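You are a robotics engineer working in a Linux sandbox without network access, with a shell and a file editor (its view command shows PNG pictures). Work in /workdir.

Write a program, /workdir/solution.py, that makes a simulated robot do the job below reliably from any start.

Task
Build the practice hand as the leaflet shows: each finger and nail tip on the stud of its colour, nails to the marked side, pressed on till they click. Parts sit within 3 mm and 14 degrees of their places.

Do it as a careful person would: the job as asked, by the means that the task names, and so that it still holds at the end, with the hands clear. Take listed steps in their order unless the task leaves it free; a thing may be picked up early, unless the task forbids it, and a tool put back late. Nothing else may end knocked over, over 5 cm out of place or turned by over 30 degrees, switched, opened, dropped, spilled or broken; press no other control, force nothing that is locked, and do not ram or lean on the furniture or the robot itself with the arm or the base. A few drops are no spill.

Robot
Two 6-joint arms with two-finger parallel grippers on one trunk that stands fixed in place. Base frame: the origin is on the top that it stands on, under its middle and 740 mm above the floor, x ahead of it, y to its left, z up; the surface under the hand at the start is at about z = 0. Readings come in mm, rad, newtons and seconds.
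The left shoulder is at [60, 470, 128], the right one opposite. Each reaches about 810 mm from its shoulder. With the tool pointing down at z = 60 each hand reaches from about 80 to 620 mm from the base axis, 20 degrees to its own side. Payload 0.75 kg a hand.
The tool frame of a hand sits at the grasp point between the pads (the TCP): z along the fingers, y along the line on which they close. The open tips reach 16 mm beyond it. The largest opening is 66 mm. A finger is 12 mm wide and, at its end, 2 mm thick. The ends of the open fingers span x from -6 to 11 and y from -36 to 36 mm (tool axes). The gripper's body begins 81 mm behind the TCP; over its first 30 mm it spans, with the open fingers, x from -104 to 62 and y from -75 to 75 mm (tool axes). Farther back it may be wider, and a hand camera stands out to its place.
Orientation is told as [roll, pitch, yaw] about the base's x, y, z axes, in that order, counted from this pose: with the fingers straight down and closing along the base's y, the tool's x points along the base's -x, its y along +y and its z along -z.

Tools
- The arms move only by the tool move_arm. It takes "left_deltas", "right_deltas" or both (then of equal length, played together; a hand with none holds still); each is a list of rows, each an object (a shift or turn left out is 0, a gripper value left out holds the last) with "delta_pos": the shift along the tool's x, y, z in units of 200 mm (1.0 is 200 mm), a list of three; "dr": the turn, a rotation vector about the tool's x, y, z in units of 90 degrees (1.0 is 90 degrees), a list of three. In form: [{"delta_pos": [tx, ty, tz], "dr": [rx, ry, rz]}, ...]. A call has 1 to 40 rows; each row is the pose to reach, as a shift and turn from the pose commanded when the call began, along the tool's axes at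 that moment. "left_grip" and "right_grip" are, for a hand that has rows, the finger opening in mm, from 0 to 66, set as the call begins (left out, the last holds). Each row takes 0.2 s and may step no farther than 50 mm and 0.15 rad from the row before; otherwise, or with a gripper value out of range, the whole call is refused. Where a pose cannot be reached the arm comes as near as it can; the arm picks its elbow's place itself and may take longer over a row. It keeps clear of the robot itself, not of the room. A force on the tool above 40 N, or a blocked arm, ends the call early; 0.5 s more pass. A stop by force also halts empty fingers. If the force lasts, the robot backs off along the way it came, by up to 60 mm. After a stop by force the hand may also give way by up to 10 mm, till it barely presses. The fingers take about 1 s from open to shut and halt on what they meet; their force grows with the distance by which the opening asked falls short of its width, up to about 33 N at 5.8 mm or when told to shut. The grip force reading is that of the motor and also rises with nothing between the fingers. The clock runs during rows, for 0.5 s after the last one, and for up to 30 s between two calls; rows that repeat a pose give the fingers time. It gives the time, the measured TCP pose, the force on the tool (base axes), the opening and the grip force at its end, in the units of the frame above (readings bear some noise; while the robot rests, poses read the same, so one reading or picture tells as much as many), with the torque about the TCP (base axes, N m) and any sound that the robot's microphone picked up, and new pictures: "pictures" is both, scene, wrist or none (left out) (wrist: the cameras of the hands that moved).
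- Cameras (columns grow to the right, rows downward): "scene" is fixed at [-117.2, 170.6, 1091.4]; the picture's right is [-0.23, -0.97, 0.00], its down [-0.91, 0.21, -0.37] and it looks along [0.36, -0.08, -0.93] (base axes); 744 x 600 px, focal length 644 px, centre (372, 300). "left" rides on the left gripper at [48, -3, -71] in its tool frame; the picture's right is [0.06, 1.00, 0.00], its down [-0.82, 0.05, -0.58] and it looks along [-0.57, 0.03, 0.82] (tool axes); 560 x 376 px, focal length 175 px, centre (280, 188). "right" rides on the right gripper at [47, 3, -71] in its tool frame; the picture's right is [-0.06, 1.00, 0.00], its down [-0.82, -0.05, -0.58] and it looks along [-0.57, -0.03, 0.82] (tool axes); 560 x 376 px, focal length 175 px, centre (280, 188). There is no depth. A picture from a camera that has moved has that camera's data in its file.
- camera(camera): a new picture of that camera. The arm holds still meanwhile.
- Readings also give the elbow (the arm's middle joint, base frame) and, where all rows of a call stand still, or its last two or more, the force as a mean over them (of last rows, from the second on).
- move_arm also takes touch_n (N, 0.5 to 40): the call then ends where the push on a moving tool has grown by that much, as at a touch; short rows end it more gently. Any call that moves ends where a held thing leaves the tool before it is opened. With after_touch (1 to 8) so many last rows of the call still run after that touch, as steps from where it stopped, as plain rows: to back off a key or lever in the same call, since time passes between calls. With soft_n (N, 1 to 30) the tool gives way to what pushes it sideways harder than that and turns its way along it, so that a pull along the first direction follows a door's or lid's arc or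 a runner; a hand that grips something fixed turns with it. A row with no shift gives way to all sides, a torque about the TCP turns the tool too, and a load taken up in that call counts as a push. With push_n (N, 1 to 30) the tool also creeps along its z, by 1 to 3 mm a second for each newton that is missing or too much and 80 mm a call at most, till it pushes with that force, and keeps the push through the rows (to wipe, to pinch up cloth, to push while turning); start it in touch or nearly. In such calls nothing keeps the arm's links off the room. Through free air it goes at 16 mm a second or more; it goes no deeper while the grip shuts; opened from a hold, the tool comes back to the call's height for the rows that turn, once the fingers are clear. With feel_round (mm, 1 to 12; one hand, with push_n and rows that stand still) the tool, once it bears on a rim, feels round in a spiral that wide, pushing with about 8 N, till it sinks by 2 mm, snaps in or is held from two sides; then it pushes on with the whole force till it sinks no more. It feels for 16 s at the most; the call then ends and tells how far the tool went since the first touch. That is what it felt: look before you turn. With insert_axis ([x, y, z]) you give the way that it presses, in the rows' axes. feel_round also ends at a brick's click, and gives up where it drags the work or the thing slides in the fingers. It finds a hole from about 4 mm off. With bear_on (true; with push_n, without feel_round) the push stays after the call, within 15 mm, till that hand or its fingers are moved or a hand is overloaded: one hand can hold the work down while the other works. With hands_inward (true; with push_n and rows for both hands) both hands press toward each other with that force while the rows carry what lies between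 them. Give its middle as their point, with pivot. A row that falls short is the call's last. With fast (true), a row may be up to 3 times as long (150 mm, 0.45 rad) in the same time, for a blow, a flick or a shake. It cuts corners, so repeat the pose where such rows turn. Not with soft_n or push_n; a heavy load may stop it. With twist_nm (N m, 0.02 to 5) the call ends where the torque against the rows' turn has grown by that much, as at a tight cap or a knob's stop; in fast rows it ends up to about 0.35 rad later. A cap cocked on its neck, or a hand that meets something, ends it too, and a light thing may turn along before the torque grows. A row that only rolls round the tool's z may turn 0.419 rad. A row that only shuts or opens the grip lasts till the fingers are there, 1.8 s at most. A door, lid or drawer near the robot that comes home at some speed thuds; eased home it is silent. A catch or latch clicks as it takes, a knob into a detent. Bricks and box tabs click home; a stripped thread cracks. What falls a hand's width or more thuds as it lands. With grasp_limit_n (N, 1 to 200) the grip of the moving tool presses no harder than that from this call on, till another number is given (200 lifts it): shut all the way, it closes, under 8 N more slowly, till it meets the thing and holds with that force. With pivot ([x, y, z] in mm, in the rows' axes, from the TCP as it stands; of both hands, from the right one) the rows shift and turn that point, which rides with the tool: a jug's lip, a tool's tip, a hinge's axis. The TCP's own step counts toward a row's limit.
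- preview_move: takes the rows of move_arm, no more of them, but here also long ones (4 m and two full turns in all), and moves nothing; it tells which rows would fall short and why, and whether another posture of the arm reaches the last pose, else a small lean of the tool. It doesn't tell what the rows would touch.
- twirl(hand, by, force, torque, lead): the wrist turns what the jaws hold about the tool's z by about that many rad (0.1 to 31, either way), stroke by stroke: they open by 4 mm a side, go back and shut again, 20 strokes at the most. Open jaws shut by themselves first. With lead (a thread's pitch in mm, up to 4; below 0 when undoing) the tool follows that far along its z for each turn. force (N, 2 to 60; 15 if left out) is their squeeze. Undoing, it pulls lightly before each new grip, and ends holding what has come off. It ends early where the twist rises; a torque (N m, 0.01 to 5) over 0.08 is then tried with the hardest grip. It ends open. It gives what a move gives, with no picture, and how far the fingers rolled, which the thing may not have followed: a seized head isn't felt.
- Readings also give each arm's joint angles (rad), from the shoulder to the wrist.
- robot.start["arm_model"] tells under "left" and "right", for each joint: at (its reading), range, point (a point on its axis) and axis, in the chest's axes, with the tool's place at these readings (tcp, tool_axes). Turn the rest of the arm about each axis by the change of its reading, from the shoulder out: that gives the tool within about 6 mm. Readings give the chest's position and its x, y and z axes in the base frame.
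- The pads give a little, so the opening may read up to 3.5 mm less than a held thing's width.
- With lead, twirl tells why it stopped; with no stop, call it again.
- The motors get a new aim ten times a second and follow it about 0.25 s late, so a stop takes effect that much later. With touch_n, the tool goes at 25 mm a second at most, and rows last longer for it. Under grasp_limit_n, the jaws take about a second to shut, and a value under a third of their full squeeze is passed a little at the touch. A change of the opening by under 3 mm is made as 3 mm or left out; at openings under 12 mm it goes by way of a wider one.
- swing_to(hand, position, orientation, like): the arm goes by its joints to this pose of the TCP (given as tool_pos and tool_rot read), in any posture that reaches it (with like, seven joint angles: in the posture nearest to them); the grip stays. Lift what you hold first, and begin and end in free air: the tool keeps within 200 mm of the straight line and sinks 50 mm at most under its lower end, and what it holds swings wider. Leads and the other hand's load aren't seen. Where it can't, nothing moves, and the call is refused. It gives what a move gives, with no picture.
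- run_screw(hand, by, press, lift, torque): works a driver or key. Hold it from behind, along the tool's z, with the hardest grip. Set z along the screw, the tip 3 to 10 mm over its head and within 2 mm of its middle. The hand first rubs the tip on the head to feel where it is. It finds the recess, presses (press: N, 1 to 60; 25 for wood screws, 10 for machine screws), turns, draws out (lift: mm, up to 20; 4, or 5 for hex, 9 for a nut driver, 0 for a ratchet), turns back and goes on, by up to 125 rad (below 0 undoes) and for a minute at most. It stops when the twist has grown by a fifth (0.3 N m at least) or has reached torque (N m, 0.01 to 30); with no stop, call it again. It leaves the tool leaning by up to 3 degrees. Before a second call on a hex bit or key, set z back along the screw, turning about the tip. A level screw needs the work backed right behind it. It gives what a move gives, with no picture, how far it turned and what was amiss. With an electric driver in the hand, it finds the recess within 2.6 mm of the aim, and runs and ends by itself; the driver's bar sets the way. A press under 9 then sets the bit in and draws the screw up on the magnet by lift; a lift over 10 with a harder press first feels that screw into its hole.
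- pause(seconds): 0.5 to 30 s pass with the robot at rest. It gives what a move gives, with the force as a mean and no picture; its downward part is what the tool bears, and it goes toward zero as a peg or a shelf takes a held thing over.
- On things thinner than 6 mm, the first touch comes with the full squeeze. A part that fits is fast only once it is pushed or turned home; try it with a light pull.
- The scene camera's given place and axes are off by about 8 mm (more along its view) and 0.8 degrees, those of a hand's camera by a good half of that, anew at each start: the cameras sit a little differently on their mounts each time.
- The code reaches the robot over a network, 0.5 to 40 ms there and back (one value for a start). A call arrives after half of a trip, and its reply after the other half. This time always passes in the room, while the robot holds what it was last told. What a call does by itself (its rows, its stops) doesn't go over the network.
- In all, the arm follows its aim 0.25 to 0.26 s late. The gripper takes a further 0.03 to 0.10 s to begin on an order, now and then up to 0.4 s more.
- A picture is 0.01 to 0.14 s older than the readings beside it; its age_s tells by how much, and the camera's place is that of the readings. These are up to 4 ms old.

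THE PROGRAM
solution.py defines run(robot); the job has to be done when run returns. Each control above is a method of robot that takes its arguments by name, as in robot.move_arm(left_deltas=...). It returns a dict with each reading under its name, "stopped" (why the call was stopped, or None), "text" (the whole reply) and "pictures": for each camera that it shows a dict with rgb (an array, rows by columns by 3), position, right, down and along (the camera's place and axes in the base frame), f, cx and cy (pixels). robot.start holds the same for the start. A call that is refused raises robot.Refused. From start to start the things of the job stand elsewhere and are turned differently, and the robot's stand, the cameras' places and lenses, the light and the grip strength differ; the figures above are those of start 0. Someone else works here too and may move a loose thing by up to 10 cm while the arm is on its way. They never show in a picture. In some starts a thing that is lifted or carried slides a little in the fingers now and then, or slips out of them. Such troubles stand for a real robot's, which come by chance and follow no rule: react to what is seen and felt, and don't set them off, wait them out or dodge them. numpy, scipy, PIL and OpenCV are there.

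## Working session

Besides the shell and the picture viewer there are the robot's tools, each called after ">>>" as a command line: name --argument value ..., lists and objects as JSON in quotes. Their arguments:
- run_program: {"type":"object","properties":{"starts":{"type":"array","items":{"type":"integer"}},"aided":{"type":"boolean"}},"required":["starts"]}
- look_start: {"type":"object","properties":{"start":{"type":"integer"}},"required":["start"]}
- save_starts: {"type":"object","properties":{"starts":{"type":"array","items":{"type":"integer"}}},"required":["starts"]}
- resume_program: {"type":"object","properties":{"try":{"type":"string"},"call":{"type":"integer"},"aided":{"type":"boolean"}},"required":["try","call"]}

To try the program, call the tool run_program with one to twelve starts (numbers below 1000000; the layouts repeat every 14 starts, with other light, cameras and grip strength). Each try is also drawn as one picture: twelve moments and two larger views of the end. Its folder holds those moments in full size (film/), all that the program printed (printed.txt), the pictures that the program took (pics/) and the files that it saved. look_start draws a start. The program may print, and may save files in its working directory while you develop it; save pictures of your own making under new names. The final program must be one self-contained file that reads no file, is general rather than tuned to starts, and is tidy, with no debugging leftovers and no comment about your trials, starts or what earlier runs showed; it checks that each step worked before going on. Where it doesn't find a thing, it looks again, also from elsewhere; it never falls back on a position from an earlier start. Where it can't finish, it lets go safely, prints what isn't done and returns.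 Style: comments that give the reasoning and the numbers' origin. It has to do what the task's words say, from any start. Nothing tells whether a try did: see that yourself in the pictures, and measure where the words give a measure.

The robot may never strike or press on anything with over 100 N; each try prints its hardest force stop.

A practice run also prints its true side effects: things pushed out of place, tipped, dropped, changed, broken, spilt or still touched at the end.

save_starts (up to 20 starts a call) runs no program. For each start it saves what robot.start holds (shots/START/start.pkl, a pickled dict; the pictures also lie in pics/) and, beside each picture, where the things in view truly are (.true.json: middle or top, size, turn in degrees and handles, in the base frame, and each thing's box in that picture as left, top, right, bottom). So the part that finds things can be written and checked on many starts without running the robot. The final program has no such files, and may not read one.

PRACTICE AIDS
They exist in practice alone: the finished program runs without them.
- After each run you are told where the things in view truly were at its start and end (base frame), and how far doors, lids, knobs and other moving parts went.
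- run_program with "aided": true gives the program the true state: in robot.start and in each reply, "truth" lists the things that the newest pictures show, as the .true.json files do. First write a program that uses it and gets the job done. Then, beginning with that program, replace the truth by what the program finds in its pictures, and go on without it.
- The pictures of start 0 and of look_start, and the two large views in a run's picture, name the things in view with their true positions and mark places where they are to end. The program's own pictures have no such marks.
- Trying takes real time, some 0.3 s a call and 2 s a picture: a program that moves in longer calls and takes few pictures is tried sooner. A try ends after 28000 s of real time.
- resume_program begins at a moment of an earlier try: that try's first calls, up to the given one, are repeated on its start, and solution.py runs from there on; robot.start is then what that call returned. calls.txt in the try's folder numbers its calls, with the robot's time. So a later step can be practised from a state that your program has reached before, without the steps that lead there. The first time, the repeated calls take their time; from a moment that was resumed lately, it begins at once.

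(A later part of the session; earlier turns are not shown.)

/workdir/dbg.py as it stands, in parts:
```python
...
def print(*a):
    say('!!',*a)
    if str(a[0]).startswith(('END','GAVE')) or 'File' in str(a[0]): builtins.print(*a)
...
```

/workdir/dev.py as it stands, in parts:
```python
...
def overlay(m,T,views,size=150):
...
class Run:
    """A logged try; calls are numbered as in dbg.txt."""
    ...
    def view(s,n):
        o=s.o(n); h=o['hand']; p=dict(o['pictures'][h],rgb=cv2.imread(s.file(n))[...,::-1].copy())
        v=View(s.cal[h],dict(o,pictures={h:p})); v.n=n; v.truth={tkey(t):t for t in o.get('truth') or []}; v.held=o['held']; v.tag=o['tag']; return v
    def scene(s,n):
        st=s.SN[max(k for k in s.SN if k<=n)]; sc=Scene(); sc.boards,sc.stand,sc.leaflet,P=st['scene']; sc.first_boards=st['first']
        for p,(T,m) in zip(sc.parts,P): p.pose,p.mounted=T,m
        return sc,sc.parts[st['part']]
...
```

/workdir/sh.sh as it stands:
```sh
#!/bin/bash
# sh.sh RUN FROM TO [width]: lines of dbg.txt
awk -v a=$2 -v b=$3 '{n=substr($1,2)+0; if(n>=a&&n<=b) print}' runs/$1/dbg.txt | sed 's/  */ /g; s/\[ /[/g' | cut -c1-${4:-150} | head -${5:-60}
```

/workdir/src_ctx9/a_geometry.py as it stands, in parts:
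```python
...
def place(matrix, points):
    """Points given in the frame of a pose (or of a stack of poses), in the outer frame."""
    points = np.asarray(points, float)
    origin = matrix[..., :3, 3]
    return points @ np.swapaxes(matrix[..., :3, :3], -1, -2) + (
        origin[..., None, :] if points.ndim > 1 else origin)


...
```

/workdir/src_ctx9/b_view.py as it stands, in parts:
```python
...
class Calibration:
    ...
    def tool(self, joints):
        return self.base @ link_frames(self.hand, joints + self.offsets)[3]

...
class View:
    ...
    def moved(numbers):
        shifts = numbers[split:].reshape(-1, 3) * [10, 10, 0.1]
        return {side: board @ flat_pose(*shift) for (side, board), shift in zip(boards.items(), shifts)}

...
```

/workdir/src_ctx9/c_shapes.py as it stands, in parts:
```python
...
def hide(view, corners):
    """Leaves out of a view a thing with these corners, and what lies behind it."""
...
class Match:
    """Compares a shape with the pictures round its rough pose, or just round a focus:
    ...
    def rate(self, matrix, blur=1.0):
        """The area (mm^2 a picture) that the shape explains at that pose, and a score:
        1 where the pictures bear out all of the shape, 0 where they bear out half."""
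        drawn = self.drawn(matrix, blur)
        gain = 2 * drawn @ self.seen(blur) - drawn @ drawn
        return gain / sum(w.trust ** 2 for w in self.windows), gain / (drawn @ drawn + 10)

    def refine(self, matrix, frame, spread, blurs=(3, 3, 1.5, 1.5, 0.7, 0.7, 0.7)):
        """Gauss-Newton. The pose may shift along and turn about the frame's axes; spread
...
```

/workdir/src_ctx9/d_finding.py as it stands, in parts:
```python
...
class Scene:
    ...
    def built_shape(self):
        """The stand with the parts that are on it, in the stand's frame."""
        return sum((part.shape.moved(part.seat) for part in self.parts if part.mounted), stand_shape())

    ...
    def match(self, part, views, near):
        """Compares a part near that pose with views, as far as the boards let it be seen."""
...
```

```bash
cd /workdir && cat src/d_finding.py
```

```text
# --------------------------------------------------------------------------------------
# Finding the things
# --------------------------------------------------------------------------------------

HOLE_FLOOR, HOLE_RADIUS = 15.0, 11.0
STAND_RADIUS, STAND_FOOT = 62.0, 12.0
LEAFLET_HALF, LEAFLET_HEIGHT, LEAFLET_SLOPE = 210.0, 265.0, 0.51  # an A3 sheet leaning back

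Fit = collections.namedtuple("Fit", "pose area score")
Sighting = collections.namedtuple("Sighting", "part middle fit")
FAINT = 0.1  # a score below this means that the thing is not there


class Part:
    """A finger or a nail tip, and what is known of its place."""

    def __init__(self, colour, is_nail):
        self.colour, self.is_nail = colour, is_nail
        self.name = f"{colour} {'nail tip' if is_nail else 'finger'}"
        self.radius, self.length = (NAILS if is_nail else FINGERS)[colour]
        self.shape = (nail_shape if is_nail else finger_shape)(colour)
        self.middle = self.length / 2 * UP
        self.paint = np.array([0, -0.6 * self.radius, self.length / 2] if is_nail else [0, 0, BAND_HEIGHT / 2])
        self.seat = pose(COLLARS[colour] + is_nail * (FINGERS[colour][1] - STUD_HEIGHT) * UP)
        self.pose = None  # while it is loose on the table or a board, and has been found
        self.mounted, self.failures, self.ruled_out = False, 0, []

    def laid_flat(self, matrix, level):
        """That pose brought to rest on a level surface. A nail tip sinks forward by 9 degrees
        with its shell on top, and with its shell below it is propped up by 4."""
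        shell_up = -matrix[2, 1] * self.is_nail
        dip = np.interp(shell_up, (-1, 0, 0.8), (-4, 0, 9)) * DEG + np.arcsin(matrix[2, 2])
        axes = turn(dip * unit(np.cross(UP, matrix[:3, 2]))) @ matrix[:3, :3]
        middle = np.r_[place(matrix, self.middle)[:2], level + self.radius - 0.3 - 1.2 * shell_up]
        return pose(middle - axes @ self.middle, axes)

    def upright(self, matrix=None):
        return (self.pose if matrix is None else matrix)[2, 2] > np.cos(25 * DEG)


def visible(view, points):
    """Which points fall into the picture, beside the hand's fingers; and their pixels."""
    pixels = view.project(points)
    ahead = (points - view.eye) @ view.camera[:3, 2] > 20
    inside = (abs(pixels - view.size / 2) < view.size / 2 - 4).all(-1)
    return ahead * inside * sample(clear_of_hand(view), pixels), pixels


def best_views(views, point, count=4):
    """The nearest views that show a point and its surroundings."""
    around = point + 16 * np.array([X, -X, Y, -Y])
    showing = [view for view in views if visible(view, around)[0].min() > 0.5]
    return sorted(showing, key=lambda view: np.linalg.norm(view.eye - point))[:count]


def mosaic(views, points, layers):
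    """At a grid of points, the mean of the layers (a function of the view) over all views."""
    total, weights = 0.0, 1e-3
    for view in views:
        seen, pixels = visible(view, points)
        weight = (seen * (200 / np.linalg.norm(points - view.eye, axis=-1)).clip(0, 1) ** 2)[..., None]
        total, weights = total + weight * sample(layers(view), pixels), weights + weight
    return total / weights


def paint_layers(view):
    """The five colours' masks, blurred so that views a few mm apart still agree."""
    if "paints" not in view.masks:
        view.masks["paints"] = np.dstack([cv2.GaussianBlur(mask(view, c), (0, 0), 1.5) for c in COLOURS])
    return view.masks["paints"]


# The part of the table that is searched, as a grid with rows along x and columns along y.
GRID_STEP, GRID_CORNER = 3.0, np.array([-99.0, -480.0])
GRID = np.dstack([*(np.mgrid[:215, :321] * GRID_STEP + GRID_CORNER[:, None, None]), np.zeros((215, 321))])


def on_grid(image, points):
    """Values of an image of GRID at (n, m, 2 or 3) points."""
    return sample(image, (points[..., 1::-1] - GRID_CORNER[::-1]) / GRID_STEP + 0.5)


def flat_poses(xs, ys, yaws):
    x, y, yaw = (axis.ravel() for axis in np.meshgrid(xs, ys, yaws))
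    return about_axis(2, yaw, np.c_[x, y, 0 * x])


def find_leaflet(views):
    """The pose of the middle of the leaflet's lower edge; its x points away from the robot.

    The sheet is where no table shows, with table to be seen before and beside it.
    """
    def table(view):
        near = 1 - ramp(np.linalg.norm(cv2.blur(view.chroma, (3, 3)), axis=2), 0.05, 0.1)
        return np.dstack([near, near]).astype(np.float32)

    poses = flat_poses(np.arange(240, 480, 8), np.arange(-200, 201, 10), np.arange(-27, 28, 3) * DEG)
    along, total = np.linspace(-1, 1, 15) * (LEAFLET_HALF - 10), 0
    for height in (0, 40):
        image = mosaic(views, GRID + height * UP, table)[..., 0].astype(np.float32)
        back = LEAFLET_SLOPE * height
        inside = [(back + depth, y, 0) for y in along for depth in ((5, 15, 30) if height == 0 else (0,))]
        outside = [(back, side * (LEAFLET_HALF + gap), 0) for side in (1, -1) for gap in (8, 16, 24, 32)]
        outside += [(-depth, y, 0) for y in along for depth in (5, 15)] if height == 0 else []
        for points, sign in ((inside, -1), (outside, 1)):
            total = total + sign * (on_grid(image, place(poses, points)) - 0.4).sum(1)
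    return poses[np.argmax(total)]


class Scene:
    """Where everything is believed to be."""

    def __init__(self):
        self.parts = [Part(colour, is_nail) for is_nail in (False, True) for colour in COLOURS]
        self.boards, self.stand, self.leaflet, self.parts_unknown = {}, None, None, False
        self.first_boards = {}  # where they stood before any was slid aside

    def loose(self):
        return [part for part in self.parts if part.pose is not None]

    def holes(self):
        return np.concatenate([place(board, np.c_[BOARD_HOLES, [HOLE_FLOOR] * 5])
                               for board in self.boards.values()])

    def beyond_boards(self, points):
        """How far points lie outside the nearest board's outline; below 0 on a board."""
        return np.min([(abs(place(inverse(board), points)[..., :2]) - BOARD_HALF).max(-1)
                       for board in self.boards.values()], 0)

    def surface(self, points):
        """The height of what a part would rest on at these points."""
        height = np.where(self.beyond_boards(points) < 0, BOARD_TOP, 0.0)
        on_stand = np.linalg.norm((points - self.stand[:3, 3])[..., :2], axis=-1) < STAND_RADIUS
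        return np.where(on_stand, STAND_FOOT, height)

    def built_shape(self):
        """The stand with the parts that are on it, in the stand's frame."""
        return sum((part.shape.moved(part.seat) for part in self.parts if part.mounted), stand_shape())

    def fit_stand(self, views, near, swing=0.12):
        """Fits the stand by its colours alone, from a pose whose yaw is off by about swing."""
        match = Match(views, self.built_shape(), near, skin_weight=0)
        fitted = match.refine(near, near, [6, 6, 0, 0, 0, swing])
        return Fit(fitted, *match.rate(fitted))

    def fit_seat(self, part, views):
        """A part's seat, fitted by its own stud alone, since a finger has some play."""
        stud_middle = place(self.stand @ part.seat, STUD_HEIGHT / 2 * UP)
        match = Match(views, self.built_shape(), self.stand, skin_weight=0, focus=(stud_middle, 14))
        return match.refine(self.stand, self.stand, [1.5, 1.5, 0, 0, 0, 0], (1.5, 0.7, 0.7)) @ part.seat

    def find_stand(self, views):
        """The stand's pose, from the row of five colours at the height of its studs."""
        poses = flat_poses(np.arange(40, 400, 4), np.arange(-170, 171, 4), [0.0])
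        images = {z: mosaic(views, GRID + (z + 4) * UP, paint_layers).astype(np.float32)
                  for z in {collar[2] for collar in COLLARS.values()}}
        images = [np.sqrt(images[z][..., i]) for i, (_, _, z) in enumerate(COLLARS.values())]
        trials = []
        for yaw in np.arange(0, 360, 5) * DEG:
            studs = place(poses @ flat_pose(0, 0, yaw), list(COLLARS.values()))
            votes = sum(on_grid(image, studs[:, i:i + 1]) for i, image in enumerate(images))
            trials.append((votes.max(), poses[votes.argmax()] @ flat_pose(0, 0, yaw)))
        rough = max(trials, key=lambda trial: trial[0])[1]
        return self.fit_stand(best_views(views, rough[:3, 3] + 105 * UP) or views, rough).pose

    def standing_pose(self, part, spot, yaw):
        """Upright with its paint at that spot, or in the hole that is there."""
        foot = spot - turn(yaw * UP) @ part.paint
        holes = self.holes()
        gaps = np.linalg.norm((holes - foot)[:, :2], axis=1)
        return flat_pose(*foot[:2], yaw, HOLE_FLOOR if gaps.min() < 8 else self.surface(foot))

    def lying_pose(self, part, spot, direction, roll):
        """Lying with its paint at that spot; an end that reaches over a board is propped up."""
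        axes = turn(direction * UP) @ turn(np.pi / 2 * Y) @ turn(roll * UP)
        foot = spot - axes @ part.paint
        flat = part.laid_flat(pose(foot, axes), self.surface(foot + axes @ part.middle))
        ends = self.surface(place(flat, np.outer((2, part.length - 2), UP)))
        rise = np.arctan2(ends[1] - ends[0], part.length)
        middle = np.r_[place(flat, part.middle)[:2], ends.mean() + part.radius]
        propped = pose(middle, turn(rise * np.cross(axes[:, 2], UP)) @ axes) @ pose(-part.middle)
        return flat, propped if rise else None

    def match(self, part, views, near):
        """Compares a part near that pose with views, as far as the boards let it be seen."""
        shape = part.shape
        if part.upright(near) and abs(near[2, 3] - HOLE_FLOOR) < 2:
            shape = Shape([(np.maximum(corners, [-99, -99, 3.5]), *rest) for corners, *rest in shape.pieces],
                          shape.colours)
        low = place(near, shape.corners)[:, 2].max() < BOARD_TOP + 3
        return Match(views, shape, near, slack=10, cover=self.beyond_boards if low else None)

    def fit_part(self, part, views, near, spread=4.0):
        """Fits a part from a rough pose."""
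        views = best_views(views, place(near, part.middle))
        if not views:
            return Fit(near, 0.0, -1.0)
        # An upright part is held to its surface; a lying one may lean on a board's edge.
        free = [spread, spread, 0.3, 0, 0] if part.upright(near) else [spread] * 3 + [0.2, 0.2]
        match = self.match(part, views, near)
        fitted = match.refine(near, near @ pose(part.middle), free + [0.7 * part.is_nail])
        middle = place(fitted, part.middle)
        level = 0.0 if middle[2] < BOARD_TOP + 2 else self.surface(middle)
        if not part.upright(near) and middle[2] < level + part.radius + 4:
            flat, across = part.laid_flat(fitted, level), unit(np.cross(UP, fitted[:3, 2]))
            frame = pose(place(flat, part.middle), np.c_[across, np.cross(flat[:3, 2], across), flat[:3, 2]])
            fitted = part.laid_flat(match.refine(flat, frame, [spread, 0, spread, 0, 0.2, 0.7 * part.is_nail],
                                                 (1.5, 1.5, 0.7, 0.7)), level)
        area, score = match.rate(fitted)
        # One view alone is easily matched by a wrong pose.
        return Fit(fitted, area * min(len(views) / 2, 1), score)

    def fit_level(self, part, view):
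        """Fits a part to a single view, which can only tell how it has slid on its surface."""
        match = self.match(part, [view], part.pose)
        fitted = match.refine(part.pose, pose(place(part.pose, part.middle)), [3, 3, 0, 0, 0, 0.1 * (not part.upright())])
        return Fit(fitted, *match.rate(fitted))

    def fit_at(self, part, views, spot):
        """Tries every way in which a part can rest with its paint at a spot."""
        views, fits = best_views(views, spot), [Fit(None, 0.0, -1.0)]
        if views:
            turns = np.arange(4 if part.is_nail else 1) * np.pi / 2
            standing = [self.standing_pose(part, spot, yaw + step) for yaw in turns for step in (0, np.pi / 4)]
            lying, propped = zip(*(self.lying_pose(part, spot, direction, roll)
                                   for direction in np.arange(16) * np.pi / 8 for roll in turns))
            cover = self.beyond_boards if self.beyond_boards(spot) > 0 else None
            for trials, count, cover in ((standing, 1, None), (lying, 3, cover), (propped, 1, None)):
                match = Match(views, part.shape, pose(spot - part.shape.middle), part.length / 2 + 5, cover=cover)
                rated = sorted(((match.rate(trial, 3), trial) for trial in trials if trial is not None),
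                               key=lambda pair: -pair[0][0])
                fits += [self.fit_part(part, views, trial) for (_, score), trial in rated[:count] if score > -0.2]
        return max(fits, key=lambda fit: fit.area)

    def paint_spots(self, views, around):
        """{colour: the likeliest spots of that colour, just above the table or the boards}."""
        floor = GRID + self.surface(GRID)[..., None] * UP
        votes = np.max([mosaic(views, floor + height * UP, paint_layers) for height in (8, 22, 36, 50)], 0)
        # The leaflet's drawings have the same colours.
        sheet = place(inverse(self.leaflet), GRID)
        votes[(sheet[..., 0] > -8) & (abs(sheet[..., 1]) < LEAFLET_HALF + 5)] = 0
        for solid in BASE_DRUMS.values():
            votes[solid.distance(GRID + 40 * UP) < -12] = 0
        if around is not None:
            votes[np.linalg.norm(GRID - around, axis=-1) > 140] = 0
        spots = {}
        for colour, image in zip(COLOURS, np.moveaxis(votes.astype(np.float32), -1, 0)):
            image = cv2.GaussianBlur(image, (0, 0), 1)
            peaks = (image == cv2.dilate(image, np.ones((11, 11), np.uint8))) & (image > 0.02)
            spots[colour] = (floor[peaks] + 12 * UP)[np.argsort(-image[peaks])[:4]]
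        return spots

    def find_parts(self, views, wanted, least, around=None):
        """Searches the table, or just round a point, for parts. One that is not seen with
        at least that score gets no pose."""
        for view in views:  # the stand has the same colours
            hide(view, place(self.stand, self.built_shape().corners))
        spots, found = self.paint_spots(views, around), []
        for part in wanted:
            fits = [self.fit_at(part, views, spot) for spot in spots[part.colour]]
            fits += [] if part.pose is None else [self.fit_part(part, views, part.pose)]
            found += [Sighting(part, place(fit.pose, part.middle), fit) for fit in fits if fit.score > least]
            part.pose = None

        def doubtful(one):
            """Something else is known to be there, or a closer look has found nothing there."""
            rivals = [other.middle for other in found
                      if other.part.colour != one.part.colour and other.fit.area > one.fit.area]
            rivals += [place(other.pose, other.middle) for other in self.loose()]
            return any(np.linalg.norm(point - one.middle) < 12 for point in rivals + one.part.ruled_out)

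        found = [one for one in found if not doubtful(one)]
        if around is not None:  # what shows right there is likelier than a look-alike farther off
            found = [one for one in found if np.linalg.norm(one.middle - around) < 25] or found
        # A nail tip's shape fits inside a finger, so the two of a colour are chosen together.
        for colour in COLOURS:
            own = [one for one in found if one.part.colour == colour]
            choices = [[one] for one in own] + [
                [a, b] for a, b in itertools.combinations(own, 2)
                if a.part is not b.part and np.linalg.norm(a.middle - b.middle) > 28]
            for part, _, fit in max(choices, key=lambda choice: sum(one.fit.area for one in choice), default=[]):
                part.pose = self.fit_part(part, views, fit.pose).pose
                part.score = fit.score  #dbg

    def fit_boards(self, views, slack):
        """Fits the boards anew, to those edges that lie within so many mm of their outlines."""
        outlines = outlines_in(views)
        for share in (1, 1 / 3, 1 / 9, 1 / 27):
            gate, near = max(share * slack, 4), []
            for view, side, pixels in outlines:
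                ranges = np.linalg.norm(view.on_plane(pixels, BOARD_TOP) - view.eye, axis=1)
                misses = ranges * abs(outline_distance(view.local_rays(pixels), view.camera, self.boards[side]))
                near.append((view, side, pixels[(misses < gate) & (ranges < 450)]))
            self.boards, _ = fit_outlines([outline for outline in near if len(outline[2]) > 10], self.boards,
                                          max(share * slack / 3, 0.8), firmness=150 / slack)

    def fit_neighbours(self, part, views):
        for other in self.loose():
            if other is not part and np.linalg.norm((other.pose - part.pose)[:3, 3]) < 110:
                fit = self.fit_part(other, views, other.pose)
                if fit.score > 0.5:
                    other.pose = fit.pose

    def crease_votes(self, part, view):
        """Round an upright finger, from above 0 where this view shows the knuckle's dark
        creases to below 0 where it shows plain skin. They mark the nail side."""
        outward = np.c_[np.cos(AROUND), np.sin(AROUND), 0 * AROUND]
        knuckle = place(self.fit_level(part, view).pose, KNUCKLE * (part.length - STUD_HEIGHT) * UP)
        heights = np.arange(-4.6, 7.5, 0.4)
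        seen, pixels = visible(view, knuckle + (part.radius - 0.3) * outward + heights[:, None, None] * UP)
        weights = ramp(outward @ heading(bearing(view.eye - knuckle)), 0.3, 0.6) * seen.min(0)
        shade, depths = np.log(sample(view.rgb.astype(np.float32).mean(2), pixels) + 5), []
        # Up each strip of skin, three lines 2.6 mm apart are fitted beside an even change of
        # shade. Blurred as they are here, real ones come out about 0.2 deep.
        for middle in np.arange(-0.9, 1.9, 0.3):
            lines = np.exp(-0.5 * ((heights[:, None] - middle - [-2.6, 0, 2.6]) / 0.7) ** 2).sum(1)
            depths.append(np.linalg.pinv(np.c_[-lines, heights, np.ones_like(heights)])[0] @ shade)
        depth = max(depths, key=lambda depth: np.maximum(depth, 0) ** 2 @ weights)
        return np.clip(depth / 0.1 - 1, -1, 1) * weights


AROUND, CREASE_SPAN = np.arange(-180, 180, 2) * DEG, 37 * DEG


def nail_side(votes):
    """The bearing at which creases best fit the votes, or else where they could still be
    hidden; and the share of them that has been seen."""
    apart = abs(wrap(AROUND[:, None] - AROUND))
    band = ramp(CREASE_SPAN - apart, -5 * DEG, 5 * DEG)
    shares = band @ votes / band[0].sum()
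    best = np.argmax(shares + 0.05 * np.cos(apart) @ np.minimum(votes, 0) / len(votes))
    return AROUND[best], shares[best]


def fit_held(part, view, held):
    """Fits a part's pose in the tool's frame: it can slide along the pads and swivel. Its turn
    about its own axis is better known from before it was gripped, and is left as it is."""
    axis = held[:3, 2]
    pinch = pose(held[:3, 3] + axis * (axis @ (PINCH - held[:3, 3])), np.c_[np.cross(Y, axis), Y, axis])

    def fit_from(swivel):
        trial = view.tool @ pinch @ pose(rotation=turn(swivel * DEG * Y)) @ inverse(pinch) @ held
        match = Match([view], part.shape, trial, slack=10, skin_weight=0.4)
        match.windows[0].known[..., 0] = 1  # the camera looks in between the jaws, which hide none of the paint
        fitted = match.refine(trial, view.tool @ pinch, [1.5, 0.3, 1.5, 0, 0.07, 0])
        return Fit(inverse(view.tool) @ fitted, *match.rate(fitted))

    # A nail's shell shows edge on and scores low, so a far swivel is believed only on good grounds.
    fit = fit_from(0)
    swivelled = map(fit_from, (15, -15, 30, -30, 45, -45) if fit.score < 2 * FAINT else ())
    return max([fit] + [other for other in swivelled if other.score > 0.5], key=lambda one: one.score)
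```

```bash
cd /workdir && for r in 25 34 19 22 16 31; do echo "== $r"; grep '!!' runs/022_start$r/dbg.txt | cut -c1-130 | head -22; done
```

```text
== 25
#380 !! The purple finger: there is no way to take hold of it.
#386 !! The purple finger: there is no way to take hold of it.
#392 !! The purple finger: there is no way to take hold of it.
#398 !! The purple finger: there is no way to take hold of it.
#404 !! The purple finger: there is no way to take hold of it.
#410 !! The purple finger: there is no way to take hold of it.
#459 !! The yellow nail tip: the right arm stopped in row 3 (right hand): the arm was blocked (upper arm on something outside); th
#517 !! The green nail tip: the stand is not where it was.
#596 !! The green nail tip: the stand is not where it was.
#678 !! The green nail tip: the stand is not where it was.
#759 !! The green nail tip: the stand is not where it was.
#951 !! The purple finger: there is no way to take hold of it.
#957 !! The purple finger: there is no way to take hold of it.
#957 !! GAVE UP
#957 !! END calls 957 real 1939 cpu 219 mounted 8 failures 13
== 34
#71 !! The red finger: its creases are not to be seen.
#618 !! The blue nail tip: the jaws shut to 0 mm, not on it.
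#702 !! The blue nail tip: it did not click home.
#727 !! The blue nail tip: the stand is not where it was.
#862 !! All ten parts have clicked home.
#862 !! END calls 862 real 1632 cpu 135 mounted 10 failures 4
== 19
#124 !! The red finger: the left arm stopped in row 8 (left hand): the held thing left the tool; the commanded pose is now the mea
#788 !! The yellow nail tip: it is not where it was.
#844 !! The yellow nail tip: it did not click home.
#860 !! The yellow nail tip: it is not where it was.
#871 !! The yellow nail tip: it is not where it was.
#882 !! The yellow nail tip: it is not where it was.
#893 !! The yellow nail tip: it is not where it was.
#922 !! The green nail tip: the right arm fell short.
#1033 !! The purple nail tip: it is not where it was.
#1153 !! All ten parts have clicked home.
#1153 !! END calls 1153 real 2126 cpu 199 mounted 10 failures 9
== 22
#180 !! The green finger: the left arm fell short.
#210 !! The green finger: the left arm fell short.
#218 !! The green finger: the left arm fell short.
#226 !! The green finger: the left arm fell short.
#234 !! The green finger: the left arm fell short.
#242 !! The green finger: the left arm fell short.
#333 !! The purple finger: it is not where it was.
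#339 !! The purple finger: it is not where it was.
#548 !! The red nail tip: it sits askew on its stud.
#581 !! The red nail tip: it sits askew on its stud.
#857 !! The purple nail tip: it is not where it was.
#927 !! The green finger: the left arm fell short.
#935 !! The green finger: the left arm fell short.
#935 !! GAVE UP
#935 !! END calls 935 real 1779 cpu 180 mounted 8 failures 13
== 16
#410 !! The red nail tip: the right arm stopped in row 4 (right hand): the held thing left the tool; the commanded pose is now the
#411 !! While setting the red nail tip down: there is no place to set it down.
#764 !! All ten parts have clicked home.
#764 !! END calls 764 real 1491 cpu 138 mounted 10 failures 1
== 31
#390 !! The red nail tip: it sits askew on its stud.
#436 !! The red nail tip: it sits askew on its stud.
#437 !! While setting the red nail tip down: the right arm stopped in row 6 (right hand): the force on the tool passed its limit a
#438 !! While setting the red nail tip down: there is no place to set it down.
#474 !! The red nail tip: it sits askew on its stud.
#513 !! The red nail tip: it sits askew on its stud.
#548 !! The red nail tip: it sits askew on its stud.
#585 !! The red nail tip: it sits askew on its stud.
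#701 !! The yellow nail tip: it did not click home.
#1052 !! The red nail tip: it does not go onto its stud.
#1109 !! All ten parts have clicked home.
#1109 !! END calls 1109 real 2086 cpu 152 mounted 10 failures 8
```

```bash
cd /workdir && ./sh.sh 022_start25 495 530 170 40; echo ....; ./sh.sh 022_start25 585 598 170 12; echo ....;  ./sh.sh 022_start34 700 745 170 30
```

```text
#495 pushed 16 [-0.2 -0.2 0. ] [0.1 0.2 0.1] F [0.9 5.4 15.7] t=915 TRUE [0.3 1. 0. ] tilt 3 yaw 0
#498 MOUNTED Ny TRUE [-0.4 -0.2 0. ] tilt 2 yaw 0 real t=1014
#500 overview 0.95 moved [-1.8 0.5 0. ] 0.1 [169. 33.9 0. ] 75.3 ERR [-0.9 1.3 0. ] 0.0
#500 == inspect Ng
#504 inspect Ng 0.89 [172. -178. 36.] tilt 0 ERR [1.4 -0.4 0.6] tilt 0 yaw -4
#504 plan right lean 6 pinch [0. 0. 11.] open+14 roll 0
#507 hover 0.64 [0.3 0.9 0. ]
#507 hover Ng 0.89 [173. -177. 36.] tilt 0 ERR [1.7 0.5 0.6] tilt 0 yaw -4
#510 down [-0.4 -0.3 -0.6] [-0.5, -0.4, 1.4]
#510 at grasp [-0.4 -0.3 -0.6] [-0.5, -0.4, 1.4]
#511 width 15.8 11.5 18.0
#512 == mount Ng
#515 held 0.41 w 15.8 foot [-0. 0. 0.4] turn [0. 0. 0.] [-0.1 1.1 0.5] tilt 0 yaw -5
#517 held 0.43 w 15.8 foot [0.1 0. 0.5] turn [0. 0.1 0. ] [-0.5 0.7 0.3] tilt 0 yaw -4
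#517 stand 0.01 moved [1.2 -0.2 0. ] 0.1 [169.6 35. 0. ] 75.5 ERR [0.3 1. 0. ] 0.2
#517 !! The green nail tip: the stand is not where it was.
#517 target [268. -200. 20.]
#520 held 0.74 w 15.8 foot [0.8 -0.1 0.5] turn [-0. -1.5 -0. ] [0.5 0.5 0.7] tilt 2 yaw -4
#520 slip taken over
#523 down [0.3 0.9 0.6] [-1.3, -1.1, 7.0]
#525 == inspect Ng
....
#586 hover 0.57 [-0.2 -0.4 0. ]
#586 hover Ng 0.89 [270. -199. 40.] tilt 0 ERR [1.8 -0.6 0.5] tilt 0 yaw -2
#588 down [1.1 0.3 0.5] [-0.3, 0.5, 1.9]
#589 at grasp [0. 0.7 0.4] [-0.1, 1.7, 0.9]
#590 width 15.8 11.5 18.0
#591 == mount Ng
#594 held 0.48 w 15.8 foot [-0.1 -0. 0.1] turn [0. -0.7 0. ] [-0.3 0.6 0.5] tilt 0 yaw -2
#596 held 0.53 w 15.8 foot [-0. 0. 0.2] turn [-0. 0.1 -0. ] [-0.7 0.8 0.8] tilt 0 yaw -2
#596 stand -0.05 moved [-0.2 -0.1 0. ] 0.1 [169.2 35. 0. ] 75.7 ERR [0.2 1.3 0. ] 0.4
#596 !! The green nail tip: the stand is not where it was.
#596 target [268. -200. 20.]
....
#702 regrip w=14.3 [-0.5 -0.6 0.3] [-0.1 0.4 0.1] F [-0.1 0. -0.7] t=1240 TRUE [1.5 -1. 1.5] tilt 2 yaw 0
#702 !! The blue nail tip: it did not click home.
#702 target [142. -164. 20.]
#704 held 1.03 w 14.3 foot [0.6 0.1 0.7] turn [-0. -2.2 -0. ] [0.9 -0.8 -2. ] tilt -0 yaw -2
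#704 slip taken over
#708 down [0.7 0.8 0. ] [0.8, 0.3, 1.5]
#710 == inspect Nb
#714 inspect Nb 0.94 [142. -165. 38.] tilt 0 ERR [0.2 -2.5 -0.6] tilt 0 yaw 1
#714 plan right lean -0 pinch [0. 0. 11.] open+14 roll 0
#717 hover 0.6 [1.3 1.8 0. ]
#717 hover Nb 0.94 [143. -163. 38.] tilt 0 ERR [1.5 -0.7 -0.6] tilt 0 yaw 1
#720 down [-0. 0.9 0.9] [0.3, 0.1, 3.0]
#721 at grasp [-0.3 0.2 0.1] [0.9, 2.1, 0.5]
#722 width 14.3 10.5 17
#723 == mount Nb
#725 held 0.96 w 14.3 foot [1.4 0. 1. ] turn [-0. -1.2 0. ] [-0.6 -1.4 -1.4] tilt -1 yaw 1
#727 held 0.99 w 14.3 foot [1.4 0. 1. ] turn [-0. -1.2 0. ] [-0.8 -2.1 -1.1] tilt -1 yaw 1
#727 stand -0.69 moved [2.7 2.9 0. ] -0.0 [159.1 13.8 0. ] -89.9 ERR [-36.4 6. 0. ] 2.7
#727 !! The blue nail tip: the stand is not where it was.
#727 target [142. -164. 20.]
#729 held 0.93 w 14.3 foot [0.9 -0. 0.7] turn [-0. -1.5 0. ] [0.4 -1.5 -0.9] tilt -1 yaw 0
#729 slip taken over
#733 down [1. 0.2 0.1] [0.3, 0.9, 1.9]
#735 == inspect Nb
```

```bash
cd /workdir && export OMP_NUM_THREADS=1 OPENBLAS_NUM_THREADS=1 && sed -n '/^class Window/,$p' src/c_shapes.py && cat > t_s25.py <<'E'
from dev import *
R=Run('022_start25'); out=[]
for n0,ns in ((512,(515,517)),(591,(594,596))):
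    sc,part=R.scene(n0); V=[R.view(n) for n in ns]
    for v in V: hide(v,place(v.tool@v.held,part.shape.corners))
    m=Match(V,sc.built_shape(),sc.stand,skin_weight=0); T=m.refine(sc.stand,sc.stand,[6,6,0,0,0,.004]); print(m.rate(T))
    out+=overlay(m,T,V,300)
cv2.imwrite('v/a.png',np.hstack(out)[...,::-1])
E
python3 t_s25.py
```

```text
class Window:
    """The part of a picture round a point, as a camera aimed straight at it would see it."""

    def __init__(self, view, middle, reach, colours, skin_weight, cover):
        self.eye, self.distance = view.eye, np.linalg.norm(middle - view.eye)
        self.scale = min(1.5, 1.4 * view.focal / self.distance)  # pixels per mm at that point
        along = unit(middle - view.eye)
        right = unit(np.cross(view.camera[:3, 1], along))
        self.axes = np.stack([right, np.cross(along, right), along], 1)
        self.half = int(reach * self.scale)
        grid = (np.mgrid[:2 * self.half, :2 * self.half][::-1].transpose(1, 2, 0) - self.half) / self.scale
        self.pixels = view.project(middle + grid @ self.axes[:, :2].T)
        self.uncovered = 1.0
        if cover is not None:
            # A thing that lies lower than the boards' tops is hidden where those are seen.
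            beyond = cover(view.on_plane(self.pixels, BOARD_TOP))
            self.uncovered = ramp(beyond, -0.5, 0.5).astype(np.float32)[..., None]
        paint = np.max([sample(mask(view, colour), self.pixels) for colour in colours], 0)
        skin = sample(mask(view, "skin"), self.pixels)
        # From afar, a small thing's colours are paled by those round it.
        paling = np.float32(ramp(self.distance, 120, 300))
        paint, skin = np.minimum(paint * (1 + 2 * paling), 1), np.minimum(skin * (1 + 0.5 * paling), 1)
        # Where paint meets skin the blend is neither; the closing fills that seam.
        whole = cv2.morphologyEx(np.minimum(paint + skin, 1), cv2.MORPH_CLOSE, self.square(3))
        self.seen = np.dstack([paint, whole])
        inside = (abs(self.pixels - view.size / 2) < view.size / 2 - 1).all(-1)
        # Paper, the palm and glossy wood pass for skin too: patches wider than any part.
        wide = cv2.morphologyEx(cv2.blur(skin, self.square(3).shape), cv2.MORPH_OPEN, self.square(23))
        self.known = (np.dstack([np.ones_like(wide), 1 - ramp(wide, 0.1, 0.6)])
                      * (sample(clear_of_hand(view), self.pixels) * inside)[..., None])
        # Far pictures tell less: their pixels are coarser and the arm's errors count more.
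        self.trust = min(100 / self.distance, 1.3)
        self.weights = np.float32([1, skin_weight]) * np.float32(self.trust / self.scale)
        self.view = view  #dbg

    def square(self, side):
        return np.ones([2 * int(side * self.scale / 2) + 1] * 2, np.uint8)

    def draw(self, shape, matrix):
        local = (place(matrix, shape.corners) - self.eye) @ self.axes
        flat = local[:, :2] / np.maximum(local[:, 2:], 5) * self.distance * self.scale + self.half
        flat = (flat * 16).astype(np.int32)
        image = np.zeros((2 * self.half, 2 * self.half, 3), np.uint8)
        for i in np.argsort(-np.linalg.norm(place(matrix, shape.anchors) - self.eye, axis=1)):
            hull = cv2.convexHull(flat[shape.ends[i]:shape.ends[i + 1]])
            cv2.fillConvexPoly(image, hull, shape.pieces[i][1], cv2.LINE_AA, 4)
        return image[..., :2] * np.float32(1 / 255) * self.uncovered

    def weighted(self, layers, blur):
        """Blurred by so many mm, thinned out to match and weighted, as a vector."""
        sigma = max(blur * self.scale, 0.8)
        step = max(int(sigma), 1)
        small = cv2.resize(layers * self.known, None, fx=1 / step, fy=1 / step, interpolation=cv2.INTER_AREA)
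        return (cv2.GaussianBlur(small, (0, 0), sigma / step) * (self.weights * step)).ravel()


class Match:
    """Compares a shape with the pictures round its rough pose, or just round a focus:
    (point, radius)."""

    def __init__(self, views, shape, near, slack=12, skin_weight=0.6, cover=None, focus=None):
        middle, reach = focus or (place(near, shape.middle), shape.reach + slack)
        self.shape, self.cache = shape, {}
        self.windows = [Window(view, middle, reach, shape.colours, skin_weight, cover) for view in views]

    def seen(self, blur):
        if blur not in self.cache:
            self.cache[blur] = np.concatenate([w.weighted(w.seen, blur) for w in self.windows])
        return self.cache[blur]

    def drawn(self, matrix, blur):
        return np.concatenate([w.weighted(w.draw(self.shape, matrix), blur) for w in self.windows])

    def rate(self, matrix, blur=1.0):
        """The area (mm^2 a picture) that the shape explains at that pose, and a score:
        1 where the pictures bear out all of the shape, 0 where they bear out half."""
        drawn = self.drawn(matrix, blur)
        gain = 2 * drawn @ self.seen(blur) - drawn @ drawn
        return gain / sum(w.trust ** 2 for w in self.windows), gain / (drawn @ drawn + 10)

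    def refine(self, matrix, frame, spread, blurs=(3, 3, 1.5, 1.5, 0.7, 0.7, 0.7)):
        """Gauss-Newton. The pose may shift along and turn about the frame's axes; spread
        tells how far each of the six is likely to be off (0 holds it)."""
        spread = np.array(spread, float)
        free, offsets = np.flatnonzero(spread), np.zeros(6)
        inner = inverse(frame) @ matrix
        # The slopes are taken over steps that move the shape's corners by about half a mm.
        squares = (place(inner, self.shape.corners) ** 2).mean(0)
        half_mm = 0.5 / np.r_[1, 1, 1, np.sqrt(squares.sum() - squares)]

        def posed(numbers):
            return frame @ pose(numbers[:3], turn(numbers[3:])) @ inner

        for blur in blurs:
            steps = np.diag(half_mm) * max(blur, 1)
            drawn = self.drawn(posed(offsets), blur)
            slopes = np.array([(self.drawn(posed(offsets + steps[i]), blur) - drawn) / steps[i, i]
                               for i in free])
            prior = 1.8 / spread[free] ** 2
            offsets[free] += np.linalg.solve(slopes @ slopes.T + np.diag(prior),
                                             slopes @ (self.seen(blur) - drawn) - prior * offsets[free])
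        return posed(offsets)


(np.float64(3.5505625760182338), np.float32(0.009504556))
(np.float64(-20.139926181501114), np.float32(-0.05435586))
```

View /workdir/v/a.png

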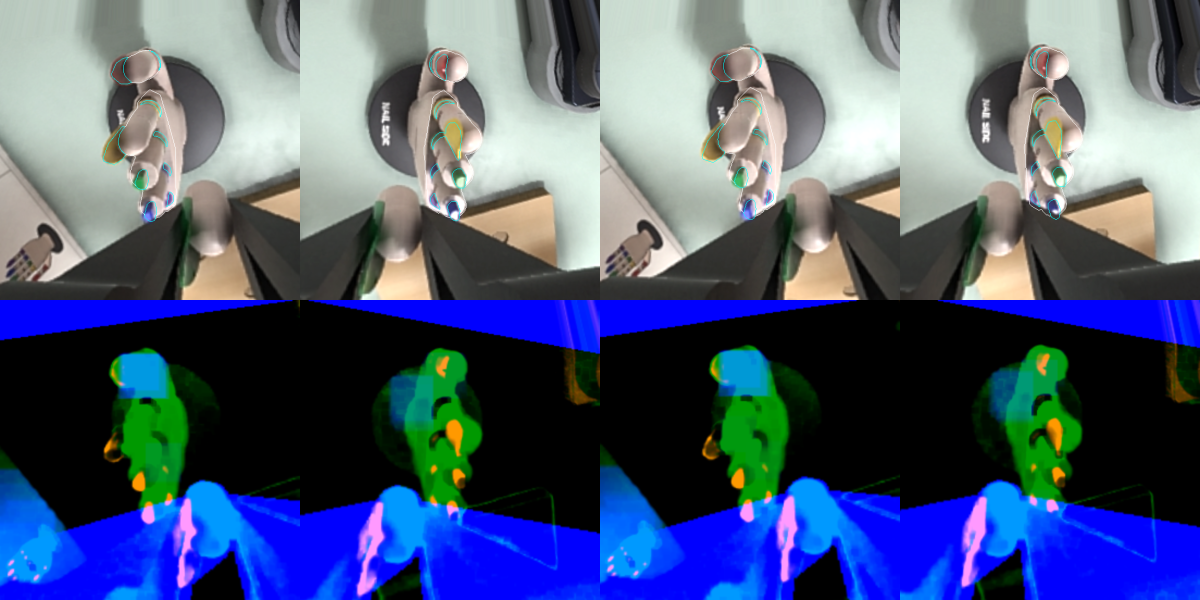

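```bash
cd /workdir && cat > t_sc.py <<'E'
import re,glob,numpy as np
for what in ('stand','overview'):
    good=[];bad=[]
    for f in sorted(glob.glob('runs/02[0-2]_*/dbg.txt')):
        for l in open(f):
            m=re.match(r'#(\d+) %s (-?[\d.]+) moved.*ERR \[(.*?)\] (\S+)'%what,l)
            if m:
                e=np.array(m[3].split(),float); (good if np.linalg.norm(e)<5 else bad).append((float(m[2]),f[5:16],int(m[1]),e[:2].tolist(),m[4]))
    good.sort(); print(what,len(good),np.percentile([g[0] for g in good],[0,5,25,50]).round(2)); print(*good[:8],sep='\n'); print('bad',*sorted(bad)[::-1][:12],sep='\n')
E
python3 t_sc.py; ./sh.sh 022_start19 778 800 150 24;  ./sh.sh 022_start19 840 900 150 40
```

```text
stand 138 [-0.05  0.32  0.67  0.84]
(-0.05, '022_start25', 596, [0.2, 1.3], '0.4')
(-0.0, '022_start25', 759, [0.6, 1.8], '1.1')
(0.01, '022_start25', 517, [0.3, 1.0], '0.2')
(0.04, '022_start25', 678, [0.6, 1.0], '0.1')
(0.11, '022_start25', 839, [0.8, 0.8], '-0.1')
(0.26, '022_start19', 1112, [0.6, 0.3], '0.1')
(0.31, '022_start25', 489, [0.9, 0.8], '-0.0')
(0.32, '022_start19', 808, [0.6, 0.8], '0.4')
bad
(-0.69, '022_start34', 727, [-36.4, 6.0], '2.7')
overview 85 [0.68 0.75 0.83 0.9 ]
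(0.68, '022_start25', 855, [-0.4, -1.2], '0.2')
(0.69, '022_start34', 411, [-0.6, 0.7], '-0.1')
(0.71, '022_start19', 539, [2.1, 0.1], '0.6')
(0.74, '022_start19', 427, [2.1, 0.2], '0.7')
(0.75, '022_start34', 330, [-0.8, 1.1], '0.1')
(0.76, '022_start19', 628, [2.7, -0.1], '0.7')
(0.78, '020_start34', 695, [-0.9, -1.4], '0.5')
(0.78, '021_start31', 541, [-1.7, 0.5], '0.5')
bad
#779 == inspect Ny
#785 inspect Ny 0.64 [112. -92. 19.] tilt 0 ERR [0.7 0.7 -0.4] tilt 0 yaw -0
#785 plan right lean 6 pinch [0. 0. 11.] open+14 roll 0
#788 hover 0.05 [-0.8 -1. 0. ]
#788 !! The yellow nail tip: it is not where it was.
#790 == inspect Ny
#795 inspect Ny 0.63 [113. -92. 18.] tilt 0 ERR [1.1 0.7 -0.7] tilt 0 yaw -1
#795 plan right lean 6 pinch [0. 0. 11.] open+14 roll 0
#798 hover 0.11 [-0.5 -1.3 0. ]
#798 hover Ny 0.63 [112. -94. 18.] tilt 0 ERR [0.6 -0.5 -0.7] tilt 0 yaw -1
#844 regrip w=15.0 [-2.2 0.4 -2.3] [0.1 0.6 -0. ] F [-0.2 -0.6 -0.6] t=1491 TRUE [1. 0.5 2. ] tilt 2 yaw 0
#844 !! The yellow nail tip: it did not click home.
#844 target [214. -110. 0.]
#847 held 0.55 w 14.8 foot [-2.1 0.2 1.1] turn [-0. -4.2 -0. ] [0. -2.5 -5.7] tilt 2 yaw 0
#847 slip taken over
#849 down [-1.1 -1.5 -2.4] [0.5, 1.0, 1.3]
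#851 == inspect Ny
#857 inspect Ny 0.58 [214. -111. 19.] tilt 0 ERR [0.3 -2.8 0.3] tilt 0 yaw -0
#857 plan right lean 6 pinch [0. 0. 12.5] open+14 roll 0
#860 hover 0.03 [-0.4 0.8 0. ]
#860 !! The yellow nail tip: it is not where it was.
#862 == inspect Ny
#868 inspect Ny 0.62 [214. -111. 20.] tilt 0 ERR [0.4 -2.8 0.6] tilt 0 yaw 1
#868 plan right lean 6 pinch [0. 0. 12.5] open+14 roll 0
#871 hover -0.03 [-0.5 1.3 0. ]
#871 !! The yellow nail tip: it is not where it was.
#873 == inspect Ny
#879 inspect Ny 0.61 [214. -111. 20.] tilt 0 ERR [0.5 -3.1 0.7] tilt 0 yaw 0
#879 plan right lean 6 pinch [0. 0. 12.5] open+14 roll 0
#882 hover -0.01 [-0.9 1.4 0. ]
#882 !! The yellow nail tip: it is not where it was.
#884 == inspect Ny
#890 inspect Ny 0.60 [214. -111. 20.] tilt 0 ERR [0.4 -3.1 0.8] tilt 0 yaw 0
#890 plan right lean 6 pinch [0. 0. 12.5] open+14 roll 0
#893 hover 0.05 [-0.4 1.2 0. ]
#893 !! The yellow nail tip: it is not where it was.
#895 == inspect Ng
#900 inspect Ng 0.89 [194. -359. 9.] tilt 86 ERR [0.4 0.7 0.3] tilt 0
#900 move Ng None True
#900 eased 2.9
#900 slide [169.8 -226.3 18.7] [159.2 -204.8 18.7]
```

```bash
cd /workdir && cat > t_sc2.py <<'E'
import re,glob,numpy as np
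rows=[]
for f in sorted(glob.glob('runs/02[0-2]_*/dbg.txt')):
    L=open(f).read().split('\n')
    for i,l in enumerate(L):
        m=re.match(r'#(\d+) hover (-?[\d.]+) \[(.*?)\]',l)
        if m: rows.append((float(m[2]),f[5:16],int(m[1]),np.array(m[3].split(),float)[:2].tolist(),L[i+1][:70]))
rows.sort(); print(len(rows),np.percentile([g[0] for g in rows],[0,5,25,50]).round(2)); print(*rows[:16],sep='\n')
print(*sorted(rows,key=lambda r:-np.linalg.norm(r[3]))[:5],sep='\n')
E
python3 t_sc2.py; ./sh.sh 022_start22 325 345 150 24; ./sh.sh 022_start22 850 860 150 10; ./sh.sh 022_start19 1026 1034 150 10
```

```text
203 [-0.97  0.2   0.6   0.8 ]
(-0.97, '022_start22', 333, [2.1, 2.2], '#333 !! The purple finger: it is not where it was.')
(-0.11, '022_start22', 857, [3.1, 0.8], '#857 !! The purple nail tip: it is not where it was.')
(-0.03, '022_start19', 871, [-0.5, 1.3], '#871 !! The yellow nail tip: it is not where it was.')
(-0.01, '022_start19', 882, [-0.9, 1.4], '#882 !! The yellow nail tip: it is not where it was.')
(0.03, '022_start19', 860, [-0.4, 0.8], '#860 !! The yellow nail tip: it is not where it was.')
(0.05, '022_start19', 788, [-0.8, -1.0], '#788 !! The yellow nail tip: it is not where it was.')
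(0.05, '022_start19', 893, [-0.4, 1.2], '#893 !! The yellow nail tip: it is not where it was.')
(0.11, '022_start19', 798, [-0.5, -1.3], '#798 hover Ny 0.63 [112. -94.  18.] tilt 0 ERR [ 0.6 -0.5 -0.7] tilt 0')
(0.13, '022_start19', 1102, [-0.8, 2.0], '#1102 hover Ny 0.72 [ 212. -110.   19.] tilt 0 ERR [-1.3 -1.7  0.5] ti')
(0.14, '022_start16', 737, [-0.2, 0.1], '#737 hover Np 0.58 [  66. -129.   17.] tilt 0 ERR [ 0.5  1.4 -0.7] til')
(0.2, '022_start31', 527, [-0.3, 1.1], '#527 hover Nr 0.70 [ 305. -146.   21.] tilt 0 ERR [ 1.3 -0.2 -0.5] til')
(0.23, '022_start31', 562, [0.2, 0.8], '#562 hover Nr 0.70 [ 305. -147.   21.] tilt 0 ERR [ 1.8 -1.4 -0.5] til')
(0.23, '022_start31', 716, [0.4, 0.5], '#716 hover Ny 0.63 [ 72. -91.  18.] tilt 0 ERR [ 0.4  1.6 -0.5] tilt 0')
(0.26, '022_start16', 534, [0.7, -0.6], '#534 hover Ny 0.99 [  72. -222.   34.] tilt 0 ERR [ 2.  -0.2  0.4] til')
(0.27, '022_start34', 581, [0.8, -0.9], '#581 hover Ng 0.58 [ 340. -219.   20.] tilt 0 ERR [ 0.3 -2.7  0.3] til')
(0.36, '022_start22', 773, [-0.3, -0.6], '#773 hover Nb 0.87 [  15. -146.   38.] tilt 0 ERR [-0.2  0.4 -0.6] til')
(0.49, '022_start19', 1033, [1.2, 5.2], '#1033 !! The purple nail tip: it is not where it was.')
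(0.81, '022_start31', 951, [0.3, 4.7], '#951 hover Nr 0.82 [ 304. -144.   21.] tilt 0 ERR [ 0.6  2.5 -0.2] til')
(0.6, '022_start25', 450, [3.9, 1.1], '#450 hover Ny 0.67 [ 245. -337.    7.] tilt 93 ERR [ 3.3 -0.2  0.4] ti')
(-0.11, '022_start22', 857, [3.1, 0.8], '#857 !! The purple nail tip: it is not where it was.')
(0.5, '022_start19', 757, [2.3, 2.1], '#757 hover Ny 0.63 [  53. -108.    7.] tilt 93 ERR [0.3 0.9 0.4] tilt ')
#325 overview 0.94 moved [-0.6 0.8 0. ] -0.1 [145.5 -0.6 0. ] -99.6 ERR [-1.5 -0.5 0. ] 0.3
#325 == inspect Fp
#329 inspect Fp 0.93 [209. 196. 7.] tilt 90 ERR [0.2 1.3 0.2] tilt 0
#329 move Fp 4.6 False
#329 plan left lean -90 pinch [2. -0.4 22. ] open+43 roll 0
#333 hover -0.97 [2.1 2.2 0. ]
#333 !! The purple finger: it is not where it was.
#335 == inspect Fp
#339 inspect Fp 0.69 [256. 177. 22.] tilt 0 ERR [-0.4 3. 15. ] tilt -90
#339 !! The purple finger: it is not where it was.
#341 == inspect Fp
#850 == inspect Np
#855 inspect Np 0.67 [323. -235. 6.] tilt 93 ERR [0.1 -0.2 0.3] tilt -6
#855 move Np 2.0 True
#855 plan right lean -38 pinch [0.5 -0.1 12. ] open+14 roll 0
#857 hover -0.11 [3.1 0.8 0. ]
#857 !! The purple nail tip: it is not where it was.
#859 == inspect Np
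#1026 == inspect Np
#1030 inspect Np 0.49 [338. -199. 6.] tilt 94 ERR [-0.7 -2.2 0.3] tilt -5
#1030 move Np 1.5 True
#1030 plan right lean -38 pinch [0.5 -0.2 12. ] open+14 roll 0
#1033 hover 0.49 [1.2 5.2 0. ]
#1033 !! The purple nail tip: it is not where it was.
```

```bash
cd /workdir && cat > t_pr5.py <<'E'
import re,glob,numpy as np
for f in sorted(glob.glob('runs/02[1-2]_*/dbg.txt')):
    L=open(f).read().split('\n'); cur=None; s=''
    for l in L:
        m=re.match(r'#(\d+) == mount (\w+)',l)
        if m: cur=m[2]; s='%s %s#%s '%(f[6:8]+f[14:16],cur,m[1])
        if cur is None or cur[0]!='N': continue
        m=re.match(r'#\d+ (pushed \d+|regrip) .*?\[(.*?)\] \[(.*?)\].*TRUE \[(.*?)\] tilt (-?\d+) yaw (-?\d+)',l)
        if m: s+='| %s z%.0f/%.0f t%s y%s '%(m[1].replace('pushed ',''),float(m[2].split()[2]),float(m[4].split()[2]),m[5],m[6])
        m=re.match(r'#\d+ MOUNTED.*tilt (-?\d+) yaw (-?\d+)',l)
        if m: print(s,'OK',m[1],m[2]); cur=None
        if '!!' in l and '|' in s: print(s,'FAIL',l.split(':')[1][:14]); cur=None
E
python3 t_pr5.py | cut -c1-200 | head -70
```

```text
2128 Ng#359 | 16 z-0/0 t3 y6  OK 2 6
2216 Nr#510 | 16 z0/0 t0 y0  OK 0 0
2216 Ny#539 | 16 z1/0 t2 y-4  OK 1 -4
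2216 Ng#618 | 16 z1/0 t1 y-2  OK 1 -2
2216 Nb#670 | 16 z0/0 t2 y-2  OK 1 -2
2216 Np#744 | 16 z-0/0 t4 y2  OK 2 2
2219 Nr#697 | regrip z-2/5 t0 y2 | 16 z-8/0 t2 y2  OK 1 2
2219 Ny#804 | regrip z-2/5 t6 y0 | 16 z-4/4 t6 y0 | 22 z-5/2 t6 y0 | regrip z-2/2 t2 y0  FAIL  it did not cl
2219 Ng#956 | 16 z1/0 t0 y4  OK 0 4
2219 Nb#987 | 16 z1/0 t1 y0  OK 0 0
2219 Np#1074 | 16 z2/0 t4 y-2  OK 2 -2
2219 Ny#1108 | 16 z-0/0 t1 y4  OK 0 6
2222 Nr#603 | regrip z-0/5 t4 y0 | 16 z-4/2 t4 y0 | 22 z-5/0 t4 y0  OK 2 0
2222 Ny#701 | regrip z0/5 t4 y-2 | 16 z-4/0 t4 y-2  OK 2 -2
2222 Nb#777 | regrip z1/6 t2 y4 | 16 z-4/0 t4 y4  OK 2 4
2222 Np#896 | regrip z1/6 t4 y2 | 16 z-4/0 t5 y0  OK 3 0
2225 Nr#425 | 16 z-0/0 t1 y0  OK 0 0
2225 Ny#484 | 16 z0/0 t3 y0  OK 2 0
2225 Ng#834 | 16 z0/0 t1 y0  OK 0 0
2225 Nb#925 | 16 z0/0 t2 y0  OK 2 0
2231 Ny#677 | regrip z-0/6 t5 y0 | 16 z-2/4 t14 y-2 | 22 z-4/4 t15 y-4 | regrip z-1/6 t2 y0  FAIL  it did not cl
2231 Ny#725 | 16 z1/4 t8 y2 | 22 z-8/0 t3 y4  OK 2 4
2231 Ng#810 | 16 z-1/0 t2 y2  OK 1 2
2231 Nb#842 | 16 z2/4 t7 y-2 | 22 z-10/0 t2 y0  OK 1 0
2231 Np#921 | 16 z-1/0 t4 y0  OK 2 0
2231 Nr#1076 | 16 z3/5 t2 y2 | 22 z-3/4 t4 y2 | 22 z-8/2 t3 y2 | regrip z2/1 t6 y6  OK 2 6
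2234 Nr#424 | regrip z0/5 t2 y-2 | 16 z-5/0 t2 y-2  OK 1 -2
2234 Ny#503 | regrip z1/5 t4 y-2 | 16 z-4/0 t5 y-2  OK 2 -2
2234 Ng#586 | regrip z2/6 t3 y4 | 16 z-3/0 t3 y4  OK 2 4
2234 Nb#675 | regrip z0/6 t5 y-2 | 16 z-2/4 t6 y-2 | 22 z-3/2 t7 y-2 | 22 z-4/2 t6 y2 | regrip z0/2 t2 y0  FAIL  it did not cl
2234 Nb#806 | 16 z3/4 t6 y0 | 22 z-1/0 t5 y0  OK 3 0
2234 Np#840 | 16 z4/4 t8 y0 | 22 z2/4 t7 y0 | 22 z-0/2 t5 y2 | 22 z-2/0 t6 y-9  OK 2 -9
```

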